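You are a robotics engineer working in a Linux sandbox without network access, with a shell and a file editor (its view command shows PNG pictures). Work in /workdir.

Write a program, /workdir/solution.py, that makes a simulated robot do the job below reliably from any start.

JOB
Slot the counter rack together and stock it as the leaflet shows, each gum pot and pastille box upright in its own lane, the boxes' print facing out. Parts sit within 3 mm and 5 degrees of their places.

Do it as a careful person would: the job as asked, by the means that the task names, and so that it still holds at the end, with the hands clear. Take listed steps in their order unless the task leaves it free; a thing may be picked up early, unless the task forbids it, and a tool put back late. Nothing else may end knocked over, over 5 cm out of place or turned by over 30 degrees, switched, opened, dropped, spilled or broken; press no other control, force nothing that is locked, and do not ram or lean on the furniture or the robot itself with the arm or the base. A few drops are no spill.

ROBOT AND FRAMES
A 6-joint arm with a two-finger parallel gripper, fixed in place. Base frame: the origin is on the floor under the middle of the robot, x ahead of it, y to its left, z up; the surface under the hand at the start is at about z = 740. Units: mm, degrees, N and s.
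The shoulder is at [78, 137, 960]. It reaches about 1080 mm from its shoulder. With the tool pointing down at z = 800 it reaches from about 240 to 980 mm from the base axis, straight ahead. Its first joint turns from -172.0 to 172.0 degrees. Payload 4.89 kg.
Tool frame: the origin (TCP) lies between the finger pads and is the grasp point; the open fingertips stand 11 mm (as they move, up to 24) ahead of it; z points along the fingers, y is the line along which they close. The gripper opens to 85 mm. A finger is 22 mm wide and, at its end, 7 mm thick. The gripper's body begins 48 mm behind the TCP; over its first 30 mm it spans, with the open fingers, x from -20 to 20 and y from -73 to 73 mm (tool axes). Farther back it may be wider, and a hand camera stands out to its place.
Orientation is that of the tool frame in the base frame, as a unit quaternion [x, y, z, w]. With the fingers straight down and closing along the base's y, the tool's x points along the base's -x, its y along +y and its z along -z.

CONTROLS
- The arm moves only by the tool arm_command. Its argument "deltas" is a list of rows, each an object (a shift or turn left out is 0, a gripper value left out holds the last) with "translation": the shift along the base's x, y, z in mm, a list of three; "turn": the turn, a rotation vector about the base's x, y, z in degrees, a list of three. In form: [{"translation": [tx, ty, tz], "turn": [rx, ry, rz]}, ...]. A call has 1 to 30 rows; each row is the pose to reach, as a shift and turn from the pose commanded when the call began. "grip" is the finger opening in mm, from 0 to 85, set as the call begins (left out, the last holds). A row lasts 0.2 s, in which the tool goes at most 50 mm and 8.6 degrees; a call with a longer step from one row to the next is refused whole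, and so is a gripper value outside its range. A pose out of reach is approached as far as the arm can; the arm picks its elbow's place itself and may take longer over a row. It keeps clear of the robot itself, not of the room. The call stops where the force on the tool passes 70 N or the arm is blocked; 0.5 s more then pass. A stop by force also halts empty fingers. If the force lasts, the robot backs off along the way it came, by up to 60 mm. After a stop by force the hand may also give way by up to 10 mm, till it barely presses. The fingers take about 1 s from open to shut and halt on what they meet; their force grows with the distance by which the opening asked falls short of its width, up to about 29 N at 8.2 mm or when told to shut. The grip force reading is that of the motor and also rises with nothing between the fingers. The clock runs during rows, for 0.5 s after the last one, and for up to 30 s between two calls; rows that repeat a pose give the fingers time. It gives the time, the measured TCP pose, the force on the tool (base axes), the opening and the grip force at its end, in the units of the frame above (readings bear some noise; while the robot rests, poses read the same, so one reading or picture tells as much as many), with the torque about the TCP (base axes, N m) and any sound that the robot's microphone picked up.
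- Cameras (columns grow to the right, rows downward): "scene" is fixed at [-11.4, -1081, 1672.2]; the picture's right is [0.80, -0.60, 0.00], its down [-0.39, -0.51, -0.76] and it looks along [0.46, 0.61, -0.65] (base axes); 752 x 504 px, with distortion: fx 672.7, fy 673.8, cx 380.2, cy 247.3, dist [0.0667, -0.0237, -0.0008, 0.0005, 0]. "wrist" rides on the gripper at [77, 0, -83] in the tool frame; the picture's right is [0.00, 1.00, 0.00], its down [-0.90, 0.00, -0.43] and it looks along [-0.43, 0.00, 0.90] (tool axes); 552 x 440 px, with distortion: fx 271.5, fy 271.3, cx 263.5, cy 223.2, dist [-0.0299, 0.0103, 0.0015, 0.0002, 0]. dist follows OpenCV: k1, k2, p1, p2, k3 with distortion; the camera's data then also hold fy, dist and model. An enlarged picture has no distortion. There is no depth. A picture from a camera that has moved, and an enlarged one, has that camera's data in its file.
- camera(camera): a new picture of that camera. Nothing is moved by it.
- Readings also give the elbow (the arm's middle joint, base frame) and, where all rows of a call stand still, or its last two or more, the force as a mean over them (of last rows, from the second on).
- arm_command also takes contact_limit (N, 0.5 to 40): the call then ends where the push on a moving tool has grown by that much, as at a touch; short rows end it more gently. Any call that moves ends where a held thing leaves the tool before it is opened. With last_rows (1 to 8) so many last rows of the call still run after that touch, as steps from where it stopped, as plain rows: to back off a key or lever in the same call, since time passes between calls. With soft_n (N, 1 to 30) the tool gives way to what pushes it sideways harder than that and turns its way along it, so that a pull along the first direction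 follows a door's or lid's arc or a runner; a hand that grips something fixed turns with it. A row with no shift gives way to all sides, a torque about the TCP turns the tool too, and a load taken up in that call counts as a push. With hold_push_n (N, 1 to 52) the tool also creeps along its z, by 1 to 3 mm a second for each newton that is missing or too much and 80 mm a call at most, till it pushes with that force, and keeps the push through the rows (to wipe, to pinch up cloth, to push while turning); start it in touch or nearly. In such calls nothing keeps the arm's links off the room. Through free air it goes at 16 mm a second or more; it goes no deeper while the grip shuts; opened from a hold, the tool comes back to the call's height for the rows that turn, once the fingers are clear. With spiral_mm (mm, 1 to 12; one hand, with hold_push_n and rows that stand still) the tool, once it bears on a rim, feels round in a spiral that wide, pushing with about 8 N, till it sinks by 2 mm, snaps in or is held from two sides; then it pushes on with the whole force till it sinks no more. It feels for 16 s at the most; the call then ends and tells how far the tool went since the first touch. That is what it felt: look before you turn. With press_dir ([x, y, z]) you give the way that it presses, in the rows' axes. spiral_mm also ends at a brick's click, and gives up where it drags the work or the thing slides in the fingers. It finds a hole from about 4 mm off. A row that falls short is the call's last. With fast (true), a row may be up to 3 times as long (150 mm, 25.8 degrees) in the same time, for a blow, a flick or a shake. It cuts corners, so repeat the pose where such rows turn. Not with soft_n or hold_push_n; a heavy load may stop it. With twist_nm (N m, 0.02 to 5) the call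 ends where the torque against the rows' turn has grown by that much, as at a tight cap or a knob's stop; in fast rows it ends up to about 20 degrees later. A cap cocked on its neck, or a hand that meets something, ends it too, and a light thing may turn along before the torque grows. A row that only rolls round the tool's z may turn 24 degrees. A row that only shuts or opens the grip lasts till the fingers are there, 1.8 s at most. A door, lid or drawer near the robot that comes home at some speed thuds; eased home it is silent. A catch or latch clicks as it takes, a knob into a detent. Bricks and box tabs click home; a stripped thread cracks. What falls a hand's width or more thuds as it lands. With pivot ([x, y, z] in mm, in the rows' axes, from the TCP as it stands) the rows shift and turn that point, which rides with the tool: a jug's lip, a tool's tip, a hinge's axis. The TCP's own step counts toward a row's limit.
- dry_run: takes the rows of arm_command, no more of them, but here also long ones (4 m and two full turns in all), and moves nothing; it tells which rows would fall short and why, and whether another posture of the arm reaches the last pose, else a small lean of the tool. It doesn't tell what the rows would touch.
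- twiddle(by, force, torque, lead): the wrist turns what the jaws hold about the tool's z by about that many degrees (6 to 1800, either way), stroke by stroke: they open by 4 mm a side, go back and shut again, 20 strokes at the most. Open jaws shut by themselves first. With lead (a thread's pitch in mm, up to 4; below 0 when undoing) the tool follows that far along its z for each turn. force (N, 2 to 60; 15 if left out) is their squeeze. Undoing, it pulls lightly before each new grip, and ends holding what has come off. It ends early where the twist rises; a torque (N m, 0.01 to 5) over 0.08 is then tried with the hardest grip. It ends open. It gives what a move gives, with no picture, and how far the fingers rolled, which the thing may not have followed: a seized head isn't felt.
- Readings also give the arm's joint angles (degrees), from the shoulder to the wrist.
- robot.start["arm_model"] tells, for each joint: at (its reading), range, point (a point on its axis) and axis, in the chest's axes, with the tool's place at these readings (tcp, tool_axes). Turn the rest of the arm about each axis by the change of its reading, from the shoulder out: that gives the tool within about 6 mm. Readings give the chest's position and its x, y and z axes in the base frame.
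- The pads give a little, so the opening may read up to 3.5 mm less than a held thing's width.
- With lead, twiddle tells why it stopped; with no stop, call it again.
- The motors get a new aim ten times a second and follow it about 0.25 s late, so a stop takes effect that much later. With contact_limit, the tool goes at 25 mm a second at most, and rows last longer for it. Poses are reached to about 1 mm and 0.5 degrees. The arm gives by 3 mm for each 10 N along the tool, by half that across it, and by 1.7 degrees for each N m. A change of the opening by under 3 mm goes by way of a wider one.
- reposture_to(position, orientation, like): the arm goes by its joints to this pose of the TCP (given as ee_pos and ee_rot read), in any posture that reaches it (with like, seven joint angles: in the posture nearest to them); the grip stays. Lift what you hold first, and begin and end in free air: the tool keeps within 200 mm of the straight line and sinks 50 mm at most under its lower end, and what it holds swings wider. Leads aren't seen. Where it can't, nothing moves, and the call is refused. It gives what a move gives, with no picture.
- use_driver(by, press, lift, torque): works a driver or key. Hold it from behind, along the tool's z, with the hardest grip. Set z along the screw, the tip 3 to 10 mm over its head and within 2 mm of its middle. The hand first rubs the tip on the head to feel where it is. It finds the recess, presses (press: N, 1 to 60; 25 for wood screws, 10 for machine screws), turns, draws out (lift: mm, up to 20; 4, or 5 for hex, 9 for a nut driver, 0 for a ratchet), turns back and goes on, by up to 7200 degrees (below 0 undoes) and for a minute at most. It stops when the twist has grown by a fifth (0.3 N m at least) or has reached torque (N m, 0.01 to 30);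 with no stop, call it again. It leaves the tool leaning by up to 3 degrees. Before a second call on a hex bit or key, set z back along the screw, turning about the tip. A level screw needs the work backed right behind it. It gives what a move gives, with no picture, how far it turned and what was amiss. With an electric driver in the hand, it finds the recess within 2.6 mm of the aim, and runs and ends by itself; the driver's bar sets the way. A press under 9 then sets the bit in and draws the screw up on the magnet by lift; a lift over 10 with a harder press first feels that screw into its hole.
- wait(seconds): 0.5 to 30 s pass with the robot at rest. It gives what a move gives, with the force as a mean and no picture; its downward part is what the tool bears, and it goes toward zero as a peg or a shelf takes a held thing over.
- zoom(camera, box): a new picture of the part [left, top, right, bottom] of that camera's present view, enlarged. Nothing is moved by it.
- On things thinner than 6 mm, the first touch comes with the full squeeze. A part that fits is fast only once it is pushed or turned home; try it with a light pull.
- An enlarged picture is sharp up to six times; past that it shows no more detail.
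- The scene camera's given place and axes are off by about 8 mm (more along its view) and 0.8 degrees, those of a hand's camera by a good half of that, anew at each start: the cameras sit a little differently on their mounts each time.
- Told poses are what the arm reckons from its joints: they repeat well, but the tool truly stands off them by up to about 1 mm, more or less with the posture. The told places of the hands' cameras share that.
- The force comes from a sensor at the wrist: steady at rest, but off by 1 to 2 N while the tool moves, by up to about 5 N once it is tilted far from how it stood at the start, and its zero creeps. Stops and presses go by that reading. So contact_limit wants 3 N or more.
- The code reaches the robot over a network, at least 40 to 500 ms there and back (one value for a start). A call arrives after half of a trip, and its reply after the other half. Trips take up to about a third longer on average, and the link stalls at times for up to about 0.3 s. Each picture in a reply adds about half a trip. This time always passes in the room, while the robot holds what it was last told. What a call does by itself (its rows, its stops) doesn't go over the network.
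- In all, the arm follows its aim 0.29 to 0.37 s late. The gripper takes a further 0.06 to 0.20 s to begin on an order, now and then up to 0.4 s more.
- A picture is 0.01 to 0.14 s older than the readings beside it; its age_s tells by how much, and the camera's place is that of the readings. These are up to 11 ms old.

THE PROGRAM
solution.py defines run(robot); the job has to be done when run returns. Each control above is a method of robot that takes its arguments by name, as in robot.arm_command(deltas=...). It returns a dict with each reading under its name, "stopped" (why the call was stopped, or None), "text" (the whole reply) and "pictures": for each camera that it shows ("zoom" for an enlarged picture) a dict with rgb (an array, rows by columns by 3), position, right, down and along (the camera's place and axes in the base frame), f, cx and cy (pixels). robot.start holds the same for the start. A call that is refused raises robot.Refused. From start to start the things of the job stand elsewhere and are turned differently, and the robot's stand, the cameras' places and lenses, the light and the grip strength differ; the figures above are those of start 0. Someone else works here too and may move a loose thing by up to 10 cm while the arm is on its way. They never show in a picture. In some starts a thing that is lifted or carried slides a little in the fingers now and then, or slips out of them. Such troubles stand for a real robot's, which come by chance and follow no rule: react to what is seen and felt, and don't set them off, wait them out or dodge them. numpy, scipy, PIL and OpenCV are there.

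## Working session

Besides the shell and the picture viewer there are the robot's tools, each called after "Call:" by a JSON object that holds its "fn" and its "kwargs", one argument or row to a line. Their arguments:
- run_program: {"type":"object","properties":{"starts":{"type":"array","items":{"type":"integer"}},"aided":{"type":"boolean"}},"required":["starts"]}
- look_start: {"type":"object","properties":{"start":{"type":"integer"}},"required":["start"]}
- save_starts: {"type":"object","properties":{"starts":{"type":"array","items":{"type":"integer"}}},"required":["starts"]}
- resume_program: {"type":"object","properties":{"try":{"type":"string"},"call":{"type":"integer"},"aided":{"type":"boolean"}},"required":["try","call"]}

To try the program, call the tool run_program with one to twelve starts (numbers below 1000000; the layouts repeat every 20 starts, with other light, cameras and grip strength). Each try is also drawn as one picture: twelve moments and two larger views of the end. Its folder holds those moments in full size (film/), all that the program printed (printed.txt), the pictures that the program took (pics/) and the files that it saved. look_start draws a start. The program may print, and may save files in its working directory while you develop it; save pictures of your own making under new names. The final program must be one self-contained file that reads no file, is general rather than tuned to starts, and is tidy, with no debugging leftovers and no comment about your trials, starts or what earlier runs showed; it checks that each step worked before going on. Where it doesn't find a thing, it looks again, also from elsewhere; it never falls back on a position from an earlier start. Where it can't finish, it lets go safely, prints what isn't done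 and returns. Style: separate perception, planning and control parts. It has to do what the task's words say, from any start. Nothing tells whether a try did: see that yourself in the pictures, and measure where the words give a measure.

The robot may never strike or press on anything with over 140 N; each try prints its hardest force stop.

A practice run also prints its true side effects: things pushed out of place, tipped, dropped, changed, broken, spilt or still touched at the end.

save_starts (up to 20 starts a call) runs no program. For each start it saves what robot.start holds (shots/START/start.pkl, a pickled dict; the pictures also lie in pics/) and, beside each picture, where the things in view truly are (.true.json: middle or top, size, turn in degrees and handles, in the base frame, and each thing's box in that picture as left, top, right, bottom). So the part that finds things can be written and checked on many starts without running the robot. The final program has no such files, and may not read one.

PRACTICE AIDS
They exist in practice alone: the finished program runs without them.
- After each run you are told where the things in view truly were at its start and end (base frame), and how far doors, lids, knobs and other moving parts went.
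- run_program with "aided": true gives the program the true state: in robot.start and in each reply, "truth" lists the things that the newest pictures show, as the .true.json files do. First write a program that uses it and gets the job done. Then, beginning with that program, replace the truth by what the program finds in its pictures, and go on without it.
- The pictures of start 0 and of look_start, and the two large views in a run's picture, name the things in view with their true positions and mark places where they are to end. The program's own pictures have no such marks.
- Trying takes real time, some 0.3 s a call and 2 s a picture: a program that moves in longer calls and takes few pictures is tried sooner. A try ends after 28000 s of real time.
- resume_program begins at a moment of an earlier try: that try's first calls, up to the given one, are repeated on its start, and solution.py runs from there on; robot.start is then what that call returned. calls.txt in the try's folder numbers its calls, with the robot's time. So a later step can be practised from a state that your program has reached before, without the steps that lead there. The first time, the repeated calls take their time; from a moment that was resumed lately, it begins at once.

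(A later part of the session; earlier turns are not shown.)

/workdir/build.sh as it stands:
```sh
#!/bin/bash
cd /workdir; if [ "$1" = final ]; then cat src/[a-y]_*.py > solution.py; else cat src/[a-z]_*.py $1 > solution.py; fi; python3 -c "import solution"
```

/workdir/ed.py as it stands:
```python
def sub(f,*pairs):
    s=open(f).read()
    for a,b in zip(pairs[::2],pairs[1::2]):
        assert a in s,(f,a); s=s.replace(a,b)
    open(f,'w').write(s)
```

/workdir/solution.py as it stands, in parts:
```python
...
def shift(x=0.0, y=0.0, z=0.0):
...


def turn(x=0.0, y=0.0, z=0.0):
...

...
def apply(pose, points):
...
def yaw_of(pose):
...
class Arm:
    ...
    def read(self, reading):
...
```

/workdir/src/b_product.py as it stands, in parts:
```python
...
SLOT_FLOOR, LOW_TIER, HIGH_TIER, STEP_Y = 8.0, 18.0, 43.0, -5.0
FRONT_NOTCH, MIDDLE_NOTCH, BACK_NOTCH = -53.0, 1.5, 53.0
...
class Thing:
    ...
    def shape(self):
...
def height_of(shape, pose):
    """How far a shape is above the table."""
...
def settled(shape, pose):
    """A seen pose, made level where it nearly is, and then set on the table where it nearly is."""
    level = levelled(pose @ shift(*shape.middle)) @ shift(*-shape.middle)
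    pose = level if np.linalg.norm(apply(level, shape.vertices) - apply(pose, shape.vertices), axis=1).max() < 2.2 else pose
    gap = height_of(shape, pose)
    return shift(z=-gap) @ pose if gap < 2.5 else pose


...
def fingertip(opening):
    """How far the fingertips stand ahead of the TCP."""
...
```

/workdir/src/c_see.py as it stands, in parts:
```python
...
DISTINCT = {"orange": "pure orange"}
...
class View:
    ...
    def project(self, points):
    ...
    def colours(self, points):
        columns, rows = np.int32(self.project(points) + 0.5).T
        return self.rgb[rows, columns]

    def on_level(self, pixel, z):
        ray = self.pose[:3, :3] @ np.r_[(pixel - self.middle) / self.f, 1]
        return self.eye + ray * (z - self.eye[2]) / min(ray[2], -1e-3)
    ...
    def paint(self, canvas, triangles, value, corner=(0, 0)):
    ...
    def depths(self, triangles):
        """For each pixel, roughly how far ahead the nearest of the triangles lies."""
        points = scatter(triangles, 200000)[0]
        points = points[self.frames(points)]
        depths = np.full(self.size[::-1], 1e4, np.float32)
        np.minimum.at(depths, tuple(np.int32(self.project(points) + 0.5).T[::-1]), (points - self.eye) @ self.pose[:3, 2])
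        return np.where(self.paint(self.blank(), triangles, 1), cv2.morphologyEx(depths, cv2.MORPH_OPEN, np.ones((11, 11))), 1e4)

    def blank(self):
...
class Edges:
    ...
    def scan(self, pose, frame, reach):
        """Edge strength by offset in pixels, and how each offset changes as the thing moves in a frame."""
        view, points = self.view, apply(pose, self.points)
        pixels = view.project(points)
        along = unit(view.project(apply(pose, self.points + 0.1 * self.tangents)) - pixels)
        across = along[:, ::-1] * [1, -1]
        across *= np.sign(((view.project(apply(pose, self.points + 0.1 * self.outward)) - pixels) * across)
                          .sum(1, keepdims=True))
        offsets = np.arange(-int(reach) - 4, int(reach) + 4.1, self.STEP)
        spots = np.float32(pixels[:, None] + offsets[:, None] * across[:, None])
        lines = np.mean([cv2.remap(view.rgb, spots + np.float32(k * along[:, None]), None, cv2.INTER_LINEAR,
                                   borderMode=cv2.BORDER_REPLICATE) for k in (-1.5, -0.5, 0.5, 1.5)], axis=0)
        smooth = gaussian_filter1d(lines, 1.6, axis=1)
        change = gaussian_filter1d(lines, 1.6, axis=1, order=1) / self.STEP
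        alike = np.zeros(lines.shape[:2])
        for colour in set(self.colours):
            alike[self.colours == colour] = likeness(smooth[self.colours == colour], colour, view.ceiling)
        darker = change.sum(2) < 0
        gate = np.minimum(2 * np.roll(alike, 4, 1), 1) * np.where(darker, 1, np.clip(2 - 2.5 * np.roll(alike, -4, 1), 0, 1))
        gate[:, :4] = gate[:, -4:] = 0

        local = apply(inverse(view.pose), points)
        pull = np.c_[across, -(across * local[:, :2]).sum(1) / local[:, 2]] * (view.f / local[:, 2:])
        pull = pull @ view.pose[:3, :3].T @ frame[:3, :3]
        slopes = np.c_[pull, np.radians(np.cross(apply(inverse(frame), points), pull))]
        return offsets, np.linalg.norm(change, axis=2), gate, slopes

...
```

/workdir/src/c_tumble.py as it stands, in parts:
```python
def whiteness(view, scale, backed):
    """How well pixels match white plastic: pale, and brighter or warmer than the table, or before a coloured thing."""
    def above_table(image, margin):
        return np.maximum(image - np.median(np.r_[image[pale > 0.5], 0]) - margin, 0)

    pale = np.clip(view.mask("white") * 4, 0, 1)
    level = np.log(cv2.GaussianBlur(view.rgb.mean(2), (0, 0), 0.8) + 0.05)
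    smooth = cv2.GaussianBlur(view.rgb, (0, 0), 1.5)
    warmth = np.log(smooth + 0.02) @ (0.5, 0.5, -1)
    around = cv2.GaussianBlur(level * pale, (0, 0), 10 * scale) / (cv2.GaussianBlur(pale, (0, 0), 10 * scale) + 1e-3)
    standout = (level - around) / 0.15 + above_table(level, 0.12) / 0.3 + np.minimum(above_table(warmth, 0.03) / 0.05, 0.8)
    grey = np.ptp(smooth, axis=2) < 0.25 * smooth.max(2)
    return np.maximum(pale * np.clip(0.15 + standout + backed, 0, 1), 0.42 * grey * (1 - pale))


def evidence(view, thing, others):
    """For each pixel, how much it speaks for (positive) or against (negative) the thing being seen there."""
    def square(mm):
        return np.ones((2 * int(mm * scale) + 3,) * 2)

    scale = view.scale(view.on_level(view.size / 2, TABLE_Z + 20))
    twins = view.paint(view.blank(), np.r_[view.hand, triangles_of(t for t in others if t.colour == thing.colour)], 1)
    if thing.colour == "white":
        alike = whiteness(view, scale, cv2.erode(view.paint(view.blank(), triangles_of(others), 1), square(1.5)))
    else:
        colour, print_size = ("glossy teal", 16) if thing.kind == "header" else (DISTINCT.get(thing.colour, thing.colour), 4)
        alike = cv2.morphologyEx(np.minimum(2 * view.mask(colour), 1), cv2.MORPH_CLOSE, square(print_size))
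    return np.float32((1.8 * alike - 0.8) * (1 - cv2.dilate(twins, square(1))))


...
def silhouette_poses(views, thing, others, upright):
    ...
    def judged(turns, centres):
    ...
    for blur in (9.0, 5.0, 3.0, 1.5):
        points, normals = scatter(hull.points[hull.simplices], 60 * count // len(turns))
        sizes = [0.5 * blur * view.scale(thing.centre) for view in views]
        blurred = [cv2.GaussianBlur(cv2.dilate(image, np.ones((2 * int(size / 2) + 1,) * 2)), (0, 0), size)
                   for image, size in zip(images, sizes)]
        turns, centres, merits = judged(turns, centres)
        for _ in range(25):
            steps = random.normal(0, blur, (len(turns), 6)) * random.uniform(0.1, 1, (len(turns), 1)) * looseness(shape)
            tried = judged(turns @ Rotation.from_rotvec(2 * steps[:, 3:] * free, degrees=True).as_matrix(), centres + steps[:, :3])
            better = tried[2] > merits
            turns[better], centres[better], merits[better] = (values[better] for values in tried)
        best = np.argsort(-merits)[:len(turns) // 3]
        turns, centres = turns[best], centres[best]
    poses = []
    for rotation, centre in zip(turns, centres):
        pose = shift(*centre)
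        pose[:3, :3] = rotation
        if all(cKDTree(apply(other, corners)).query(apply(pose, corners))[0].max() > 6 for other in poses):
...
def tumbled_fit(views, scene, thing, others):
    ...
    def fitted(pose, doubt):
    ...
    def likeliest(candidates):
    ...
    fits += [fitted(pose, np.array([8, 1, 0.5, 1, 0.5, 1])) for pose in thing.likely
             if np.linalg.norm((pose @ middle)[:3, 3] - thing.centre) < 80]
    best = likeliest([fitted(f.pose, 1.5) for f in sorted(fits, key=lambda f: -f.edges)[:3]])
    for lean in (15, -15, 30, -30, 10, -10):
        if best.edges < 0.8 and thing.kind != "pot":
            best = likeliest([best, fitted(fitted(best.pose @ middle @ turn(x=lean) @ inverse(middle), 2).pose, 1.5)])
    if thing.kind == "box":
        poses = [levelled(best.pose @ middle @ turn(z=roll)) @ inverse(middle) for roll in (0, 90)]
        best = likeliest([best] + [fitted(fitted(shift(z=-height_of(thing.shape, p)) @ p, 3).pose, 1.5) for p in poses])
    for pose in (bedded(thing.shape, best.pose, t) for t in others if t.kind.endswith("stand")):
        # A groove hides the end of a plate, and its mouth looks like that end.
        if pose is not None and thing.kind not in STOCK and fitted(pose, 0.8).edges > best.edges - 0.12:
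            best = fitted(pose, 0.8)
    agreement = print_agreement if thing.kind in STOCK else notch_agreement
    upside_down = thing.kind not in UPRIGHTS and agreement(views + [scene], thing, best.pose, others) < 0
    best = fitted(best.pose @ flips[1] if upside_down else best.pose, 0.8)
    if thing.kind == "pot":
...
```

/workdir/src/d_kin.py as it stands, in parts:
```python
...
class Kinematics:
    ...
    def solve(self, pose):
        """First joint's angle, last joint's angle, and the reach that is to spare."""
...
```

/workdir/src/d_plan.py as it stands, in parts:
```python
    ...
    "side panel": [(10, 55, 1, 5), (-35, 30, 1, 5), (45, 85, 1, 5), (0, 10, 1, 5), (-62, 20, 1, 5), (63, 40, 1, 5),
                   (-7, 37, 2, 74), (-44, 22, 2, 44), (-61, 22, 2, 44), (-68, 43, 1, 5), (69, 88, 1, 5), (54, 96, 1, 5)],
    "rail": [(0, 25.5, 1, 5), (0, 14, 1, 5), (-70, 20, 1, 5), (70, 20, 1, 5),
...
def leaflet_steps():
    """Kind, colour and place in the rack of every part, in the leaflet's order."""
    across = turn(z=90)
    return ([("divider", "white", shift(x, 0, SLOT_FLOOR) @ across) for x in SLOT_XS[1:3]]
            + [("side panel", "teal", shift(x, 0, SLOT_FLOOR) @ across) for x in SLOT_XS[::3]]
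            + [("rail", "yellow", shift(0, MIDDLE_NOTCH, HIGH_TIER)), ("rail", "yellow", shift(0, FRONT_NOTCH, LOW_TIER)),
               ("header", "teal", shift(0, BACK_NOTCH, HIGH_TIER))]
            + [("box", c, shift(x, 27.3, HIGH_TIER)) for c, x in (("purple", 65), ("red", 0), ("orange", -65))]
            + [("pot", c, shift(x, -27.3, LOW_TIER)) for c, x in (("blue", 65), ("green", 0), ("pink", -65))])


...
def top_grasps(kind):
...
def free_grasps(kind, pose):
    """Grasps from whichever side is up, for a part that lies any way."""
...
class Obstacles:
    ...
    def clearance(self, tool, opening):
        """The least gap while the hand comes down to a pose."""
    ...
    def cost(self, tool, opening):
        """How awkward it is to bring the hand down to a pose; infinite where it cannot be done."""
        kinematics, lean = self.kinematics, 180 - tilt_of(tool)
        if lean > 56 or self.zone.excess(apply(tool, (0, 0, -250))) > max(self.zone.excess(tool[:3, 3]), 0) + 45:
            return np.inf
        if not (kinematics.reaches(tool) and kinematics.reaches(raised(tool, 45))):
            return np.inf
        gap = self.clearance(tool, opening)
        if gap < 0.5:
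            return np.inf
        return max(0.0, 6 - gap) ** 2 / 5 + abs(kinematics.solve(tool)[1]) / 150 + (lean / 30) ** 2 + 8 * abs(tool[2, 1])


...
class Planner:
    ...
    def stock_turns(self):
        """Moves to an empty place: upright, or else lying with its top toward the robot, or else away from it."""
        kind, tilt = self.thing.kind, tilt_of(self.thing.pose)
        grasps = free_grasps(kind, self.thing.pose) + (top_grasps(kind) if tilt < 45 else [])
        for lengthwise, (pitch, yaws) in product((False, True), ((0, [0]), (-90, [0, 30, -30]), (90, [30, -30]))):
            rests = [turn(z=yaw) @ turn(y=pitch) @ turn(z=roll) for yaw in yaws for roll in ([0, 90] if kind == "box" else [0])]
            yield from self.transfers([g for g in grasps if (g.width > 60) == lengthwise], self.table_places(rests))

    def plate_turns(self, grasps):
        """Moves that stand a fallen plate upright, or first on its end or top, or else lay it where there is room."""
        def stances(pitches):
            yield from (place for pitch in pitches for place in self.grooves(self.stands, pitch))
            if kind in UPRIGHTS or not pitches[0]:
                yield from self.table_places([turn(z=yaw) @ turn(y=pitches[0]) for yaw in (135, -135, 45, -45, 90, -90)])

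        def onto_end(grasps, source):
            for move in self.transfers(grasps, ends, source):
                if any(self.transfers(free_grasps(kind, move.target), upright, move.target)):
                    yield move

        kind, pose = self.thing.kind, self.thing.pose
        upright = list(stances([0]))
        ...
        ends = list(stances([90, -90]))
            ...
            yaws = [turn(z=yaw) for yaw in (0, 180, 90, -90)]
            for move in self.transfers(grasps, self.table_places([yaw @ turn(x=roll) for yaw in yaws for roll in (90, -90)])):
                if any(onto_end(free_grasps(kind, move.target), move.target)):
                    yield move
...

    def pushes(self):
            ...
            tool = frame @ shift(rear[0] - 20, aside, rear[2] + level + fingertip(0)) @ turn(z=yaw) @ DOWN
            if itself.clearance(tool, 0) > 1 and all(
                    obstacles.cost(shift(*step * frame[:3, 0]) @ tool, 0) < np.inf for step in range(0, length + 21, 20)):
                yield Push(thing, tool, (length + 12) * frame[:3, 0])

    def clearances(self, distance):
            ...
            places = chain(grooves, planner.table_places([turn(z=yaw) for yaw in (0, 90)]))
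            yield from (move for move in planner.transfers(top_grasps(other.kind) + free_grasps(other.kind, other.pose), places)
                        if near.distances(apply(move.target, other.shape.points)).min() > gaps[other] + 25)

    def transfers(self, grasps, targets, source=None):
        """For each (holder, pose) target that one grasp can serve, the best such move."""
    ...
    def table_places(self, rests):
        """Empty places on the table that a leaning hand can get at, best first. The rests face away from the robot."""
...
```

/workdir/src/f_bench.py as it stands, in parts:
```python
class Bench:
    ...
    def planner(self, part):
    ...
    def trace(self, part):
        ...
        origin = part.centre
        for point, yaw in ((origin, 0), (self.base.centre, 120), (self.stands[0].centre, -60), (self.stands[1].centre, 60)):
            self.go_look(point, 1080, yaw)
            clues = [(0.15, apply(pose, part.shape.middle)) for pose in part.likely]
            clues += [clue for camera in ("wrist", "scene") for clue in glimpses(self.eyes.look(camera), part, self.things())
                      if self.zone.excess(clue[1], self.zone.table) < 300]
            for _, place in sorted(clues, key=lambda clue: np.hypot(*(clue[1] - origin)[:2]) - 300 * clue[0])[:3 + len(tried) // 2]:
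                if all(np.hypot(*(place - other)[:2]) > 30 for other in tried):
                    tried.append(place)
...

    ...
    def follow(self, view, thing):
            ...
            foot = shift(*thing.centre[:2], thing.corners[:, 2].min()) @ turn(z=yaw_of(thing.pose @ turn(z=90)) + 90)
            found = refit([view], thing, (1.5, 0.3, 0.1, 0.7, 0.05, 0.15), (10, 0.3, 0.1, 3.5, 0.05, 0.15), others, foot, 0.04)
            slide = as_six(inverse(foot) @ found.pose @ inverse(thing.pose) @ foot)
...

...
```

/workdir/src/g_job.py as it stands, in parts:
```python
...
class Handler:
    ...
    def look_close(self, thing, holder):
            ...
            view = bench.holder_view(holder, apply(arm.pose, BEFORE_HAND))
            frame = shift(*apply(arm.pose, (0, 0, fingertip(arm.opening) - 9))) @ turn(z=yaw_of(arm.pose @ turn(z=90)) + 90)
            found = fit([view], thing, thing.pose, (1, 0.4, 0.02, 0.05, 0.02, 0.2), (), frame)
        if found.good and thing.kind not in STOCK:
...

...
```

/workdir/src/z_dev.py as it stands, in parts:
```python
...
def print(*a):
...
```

```bash
cd /workdir && cp solution.py /tmp/before.py && python3 - <<'E'
from ed import sub
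def br(f,*items):
    s=open(f).read()
    for head,tail,ind in items:
        assert s.count(head+' '+tail)==1,(f,head,tail,s.count(head+' '+tail))
        s=s.replace(head+' '+tail,head+'\n'+' '*ind+tail)
    open(f,'w').write(s)
sub('src/b_product.py','''    pose = level if np.linalg.norm(apply(level, shape.vertices) - apply(pose, shape.vertices), axis=1).max() < 2.2 else pose
''','''    if np.linalg.norm(apply(level, shape.vertices) - apply(pose, shape.vertices), axis=1).max() < 2.2:
        pose = level
''')
sub('src/c_see.py','''        np.minimum.at(depths, tuple(np.int32(self.project(points) + 0.5).T[::-1]), (points - self.eye) @ self.pose[:3, 2])
        return np.where(self.paint(self.blank(), triangles, 1), cv2.morphologyEx(depths, cv2.MORPH_OPEN, np.ones((11, 11))), 1e4)
''','''        columns, rows = np.int32(self.project(points) + 0.5).T
        np.minimum.at(depths, (rows, columns), (points - self.eye) @ self.pose[:3, 2])
        filled = cv2.morphologyEx(depths, cv2.MORPH_OPEN, np.ones((11, 11)))
        return np.where(self.paint(self.blank(), triangles, 1), filled, 1e4)
''','''        gate = np.minimum(2 * np.roll(alike, 4, 1), 1) * np.where(darker, 1, np.clip(2 - 2.5 * np.roll(alike, -4, 1), 0, 1))
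''','''        inside, outside = np.roll(alike, 4, 1), np.roll(alike, -4, 1)
        gate = np.minimum(2 * inside, 1) * np.where(darker, 1, np.clip(2 - 2.5 * outside, 0, 1))
''')
sub('src/c_tumble.py','''    standout = (level - around) / 0.15 + above_table(level, 0.12) / 0.3 + np.minimum(above_table(warmth, 0.03) / 0.05, 0.8)
''','''    standout = ((level - around) / 0.15 + above_table(level, 0.12) / 0.3
                + np.minimum(above_table(warmth, 0.03) / 0.05, 0.8))
''','''        colour, print_size = ("glossy teal", 16) if thing.kind == "header" else (DISTINCT.get(thing.colour, thing.colour), 4)
''','''        colour = "glossy teal" if thing.kind == "header" else DISTINCT.get(thing.colour, thing.colour)
        print_size = 16 if thing.kind == "header" else 4
''','''            tried = judged(turns @ Rotation.from_rotvec(2 * steps[:, 3:] * free, degrees=True).as_matrix(), centres + steps[:, :3])
''','''            twists = Rotation.from_rotvec(2 * steps[:, 3:] * free, degrees=True).as_matrix()
            tried = judged(turns @ twists, centres + steps[:, :3])
''','''    """How well pixels match white plastic: pale, and brighter or warmer than the table, or before a coloured thing."""
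''','''    """How well pixels match white plastic: pale, and brighter or warmer than the table, or before a coloured thing.

    Dark grey tells nothing, as white in the shade looks just so.
    """
''')
br('src/c_tumble.py',('likeliest([best] + [fitted(fitted(shift(z=-height_of(thing.shape, p)) @ p, 3).pose, 1.5)','for p in poses])',35))
br('src/d_plan.py',('(-61, 22, 2, 44),','(-68, 43, 1, 5)',19),('[("rail", "yellow", shift(0, MIDDLE_NOTCH, HIGH_TIER)),','("rail"',15),
 ('[turn(z=yaw) @ turn(y=pitch) @ turn(z=roll)','for yaw in yaws',21),('self.table_places([turn(z=yaw) @ turn(y=pitches[0])','for yaw in (135',46))
sub('src/d_plan.py','''        return max(0.0, 6 - gap) ** 2 / 5 + abs(kinematics.solve(tool)[1]) / 150 + (lean / 30) ** 2 + 8 * abs(tool[2, 1])
''','''        roll = kinematics.solve(tool)[1]
        return max(0.0, 6 - gap) ** 2 / 5 + abs(roll) / 150 + (lean / 30) ** 2 + 8 * abs(tool[2, 1])
''','''            for move in self.transfers(grasps, self.table_places([yaw @ turn(x=roll) for yaw in yaws for roll in (90, -90)])):
''','''            flat = [yaw @ turn(x=roll) for yaw in yaws for roll in (90, -90)]
            for move in self.transfers(grasps, self.table_places(flat)):
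''','''            yield from (move for move in planner.transfers(top_grasps(other.kind) + free_grasps(other.kind, other.pose), places)
''','''            grasps = top_grasps(other.kind) + free_grasps(other.kind, other.pose)
            yield from (move for move in planner.transfers(grasps, places)
''')
sub('src/f_bench.py','''        for point, yaw in ((origin, 0), (self.base.centre, 120), (self.stands[0].centre, -60), (self.stands[1].centre, 60)):
''','''        for point, yaw in zip([origin] + [t.centre for t in (self.base, *self.stands)], (0, 120, -60, 60)):
''','''            for _, place in sorted(clues, key=lambda clue: np.hypot(*(clue[1] - origin)[:2]) - 300 * clue[0])[:3 + len(tried) // 2]:
''','''            clues.sort(key=lambda clue: np.hypot(*(clue[1] - origin)[:2]) - 300 * clue[0])
            for _, place in clues[:3 + len(tried) // 2]:
''')
br('src/f_bench.py',('[clue for camera in ("wrist", "scene")','for clue in glimpses',22),('(10, 0.3, 0.1, 3.5, 0.05, 0.15),','others, foot',26))
s=open('src/f_bench.py').read().rstrip('\n')+'\n\n\n'; open('src/f_bench.py','w').write(s)
sub('src/g_job.py','''            frame = shift(*apply(arm.pose, (0, 0, fingertip(arm.opening) - 9))) @ turn(z=yaw_of(arm.pose @ turn(z=90)) + 90)
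''','''            pads = apply(arm.pose, (0, 0, fingertip(arm.opening) - 9))
            frame = shift(*pads) @ turn(z=yaw_of(arm.pose @ turn(z=90)) + 90)
''')
E
./build.sh final; awk 'length>120' solution.py | wc -l; python3 -c "
import re;print(len(re.findall(r'\n\n\n\n',open('solution.py').read())))"; cat src/d_kin.py | sed -n 1,60p
```

```text
2
1
# ================================================================ planning

DOWN = turn(y=180)


class Kinematics:
    """Reach and wrist angle of the arm, in the posture that it has at the start.

    Barred are the poses of which the arm has fallen short.
    """

    ROLL_LIMIT = 166.0

    def __init__(self, start):
        model = start["arm_model"]
        points, axes = np.array(model["point"]), np.array(model["axis"])
        across = axes[1]

        def span(a, b):
            return np.linalg.norm(np.cross(points[b] - points[a], across))

        self.shoulder = points[0] + start["chest position"]
        self.length = span(1, 3) + span(3, 4)
        self.sideways = (points[5] - points[0]) @ across
        self.wrist = abs((points[6] - points[5]) @ axes[5])
        self.hand = (np.array(model["tcp"]) - points[5]) @ axes[6]
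        self.barred = []

    def wrist_joints(self, pose):
        """The middles of the three wrist housings, from the hand to the forearm."""
        first = pose[:3, 3] - self.hand * pose[:3, 2]
        x, y, _ = first - self.shoulder
        swing = np.arctan2(y, x) - np.arcsin(min(1.0, self.sideways / np.hypot(x, y)))
        left = np.array([-np.sin(swing), np.cos(swing), 0])
        second = first - self.wrist * unit(np.cross(pose[:3, 2], left))
        return np.array([first, second, second - self.sideways * left])

    def solve(self, pose):
        """First joint's angle, last joint's angle, and the reach that is to spare."""
        first, second, third = self.wrist_joints(pose)
        link, stretch = second - first, np.linalg.norm(third - self.shoulder)
        roll = np.degrees(np.arctan2(np.cross(link, pose[:3, 0]) @ pose[:3, 2], link @ pose[:3, 0]))
        inmost = third if third[2] < self.shoulder[2] else first
        room = min(np.hypot(*(joint - self.shoulder)[:2]) for joint in (first, inmost)) - 230
        return self.bearing(third), roll, min(self.length - stretch, stretch - 170, room)

    def reaches(self, pose, spare=8.0):
        _, roll, margin = self.solve(pose)
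        barred = any(np.hypot(*(pose - bar)[:2, 3]) < 50 and gap_between(pose, bar)[1] < 4 for bar in self.barred)
        return abs(roll) <= self.ROLL_LIMIT and margin >= spare and not barred

    def bearing(self, point):
        return np.degrees(np.arctan2(point[1] - self.shoulder[1], point[0] - self.shoulder[0]))

    def leaned(self, pose):
        """The pose with the fingers leaning outward as little as brings it within reach."""
        bearing = np.radians(self.bearing(pose[:3, 3]))
        for lean in range(0, 62, 2):
            result = turn(lean * np.sin(bearing), -lean * np.cos(bearing)) @ pose
            result[:3, 3] = pose[:3, 3]
```

```bash
cd /workdir && awk 'length>120' solution.py; python3 - <<'E'
import re,glob
for f in sorted(glob.glob('src/[a-y]_*.py')):
    s=open(f).read()
    s=re.sub(r'\n{4,}','\n\n\n',s).strip('\n')+('\n' if 'g_job' in f else '\n\n\n'); open(f,'w').write(s)
E
./build.sh final; python3 -c "
import re;print(len(re.findall(r'\n\n\n\n',open('solution.py').read())))"
```

```text
    fits = [fitted(shift(z=TABLE_Z + level - standing[2, 3]) @ standing, 2) for level in (0, SLOT_FLOOR, LOW_TIER, HIGH_TIER)]
                    obstacles.cost(shift(*step * frame[:3, 0]) @ tool, 0) < np.inf for step in range(0, length + 21, 20)):
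0
```

```bash
cd /workdir && export OMP_NUM_THREADS=1 OPENBLAS_NUM_THREADS=1; python3 - <<'E'
from ed import sub
sub('src/c_tumble.py','@ standing, 2) for level in (0, SLOT','@ standing, 2)\n            for level in (0, SLOT')
sub('src/d_plan.py','''            if itself.clearance(tool, 0) > 1 and all(
                    obstacles.cost(shift(*step * frame[:3, 0]) @ tool, 0) < np.inf for step in range(0, length + 21, 20)):
''','''            stroke = (shift(*step * frame[:3, 0]) @ tool for step in range(0, length + 21, 20))
            if itself.clearance(tool, 0) > 1 and all(obstacles.cost(pose, 0) < np.inf for pose in stroke):
''')
E
./build.sh; python3 t30.py 303 0 1 5 9 20; timeout 250 python3 t34.py '039/114#389' | cut -c1-200 | tail -5;  timeout 200 python3 t34.py '039/114#150' | cut -c1-200 | tail -5; ./build.sh final; cp -r src src_bak_final; cp solution.py /tmp/final_v1.py
```

```text
303 039/114#37 div 7s e0.87 c0.46 | 0 d0 box 6s e0.93 c0.84 | 1 d1 pot 5s e0.61 c0.93 | 5 d6 div 7s e0.83 c0.96 | 9 d10 box 5s e0.97 c0.89 | 20 d21 sid 11s e0.90 c0.98
039/114#389 t53 PUSH[-272.  -16.] r45/45>P90w25 r38/52>P0w5 r0/0 3smultiprocessing.pool.RemoteTraceback: 
"""
Traceback (most recent call last):
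  File "/workdir/t34.py", line 5, in one
    name,R,ns,t,o,tr=[c for c in C if c[0]==nm][0]
                     ~~~~~~~~~~~~~~~~~~~~~~~~~~^^^
IndexError: list index out of range
"""

The above exception was the direct cause of the following exception:

Traceback (most recent call last):
  File "/workdir/t34.py", line 13, in <module>
    if __name__=='__main__': print('\n'.join(Pool(2).map(one,sys.argv[1:],1)))
                                             ~~~~~~~~~~~^^^^^^^^^^^^^^^^^^^^
IndexError: list index out of range
```

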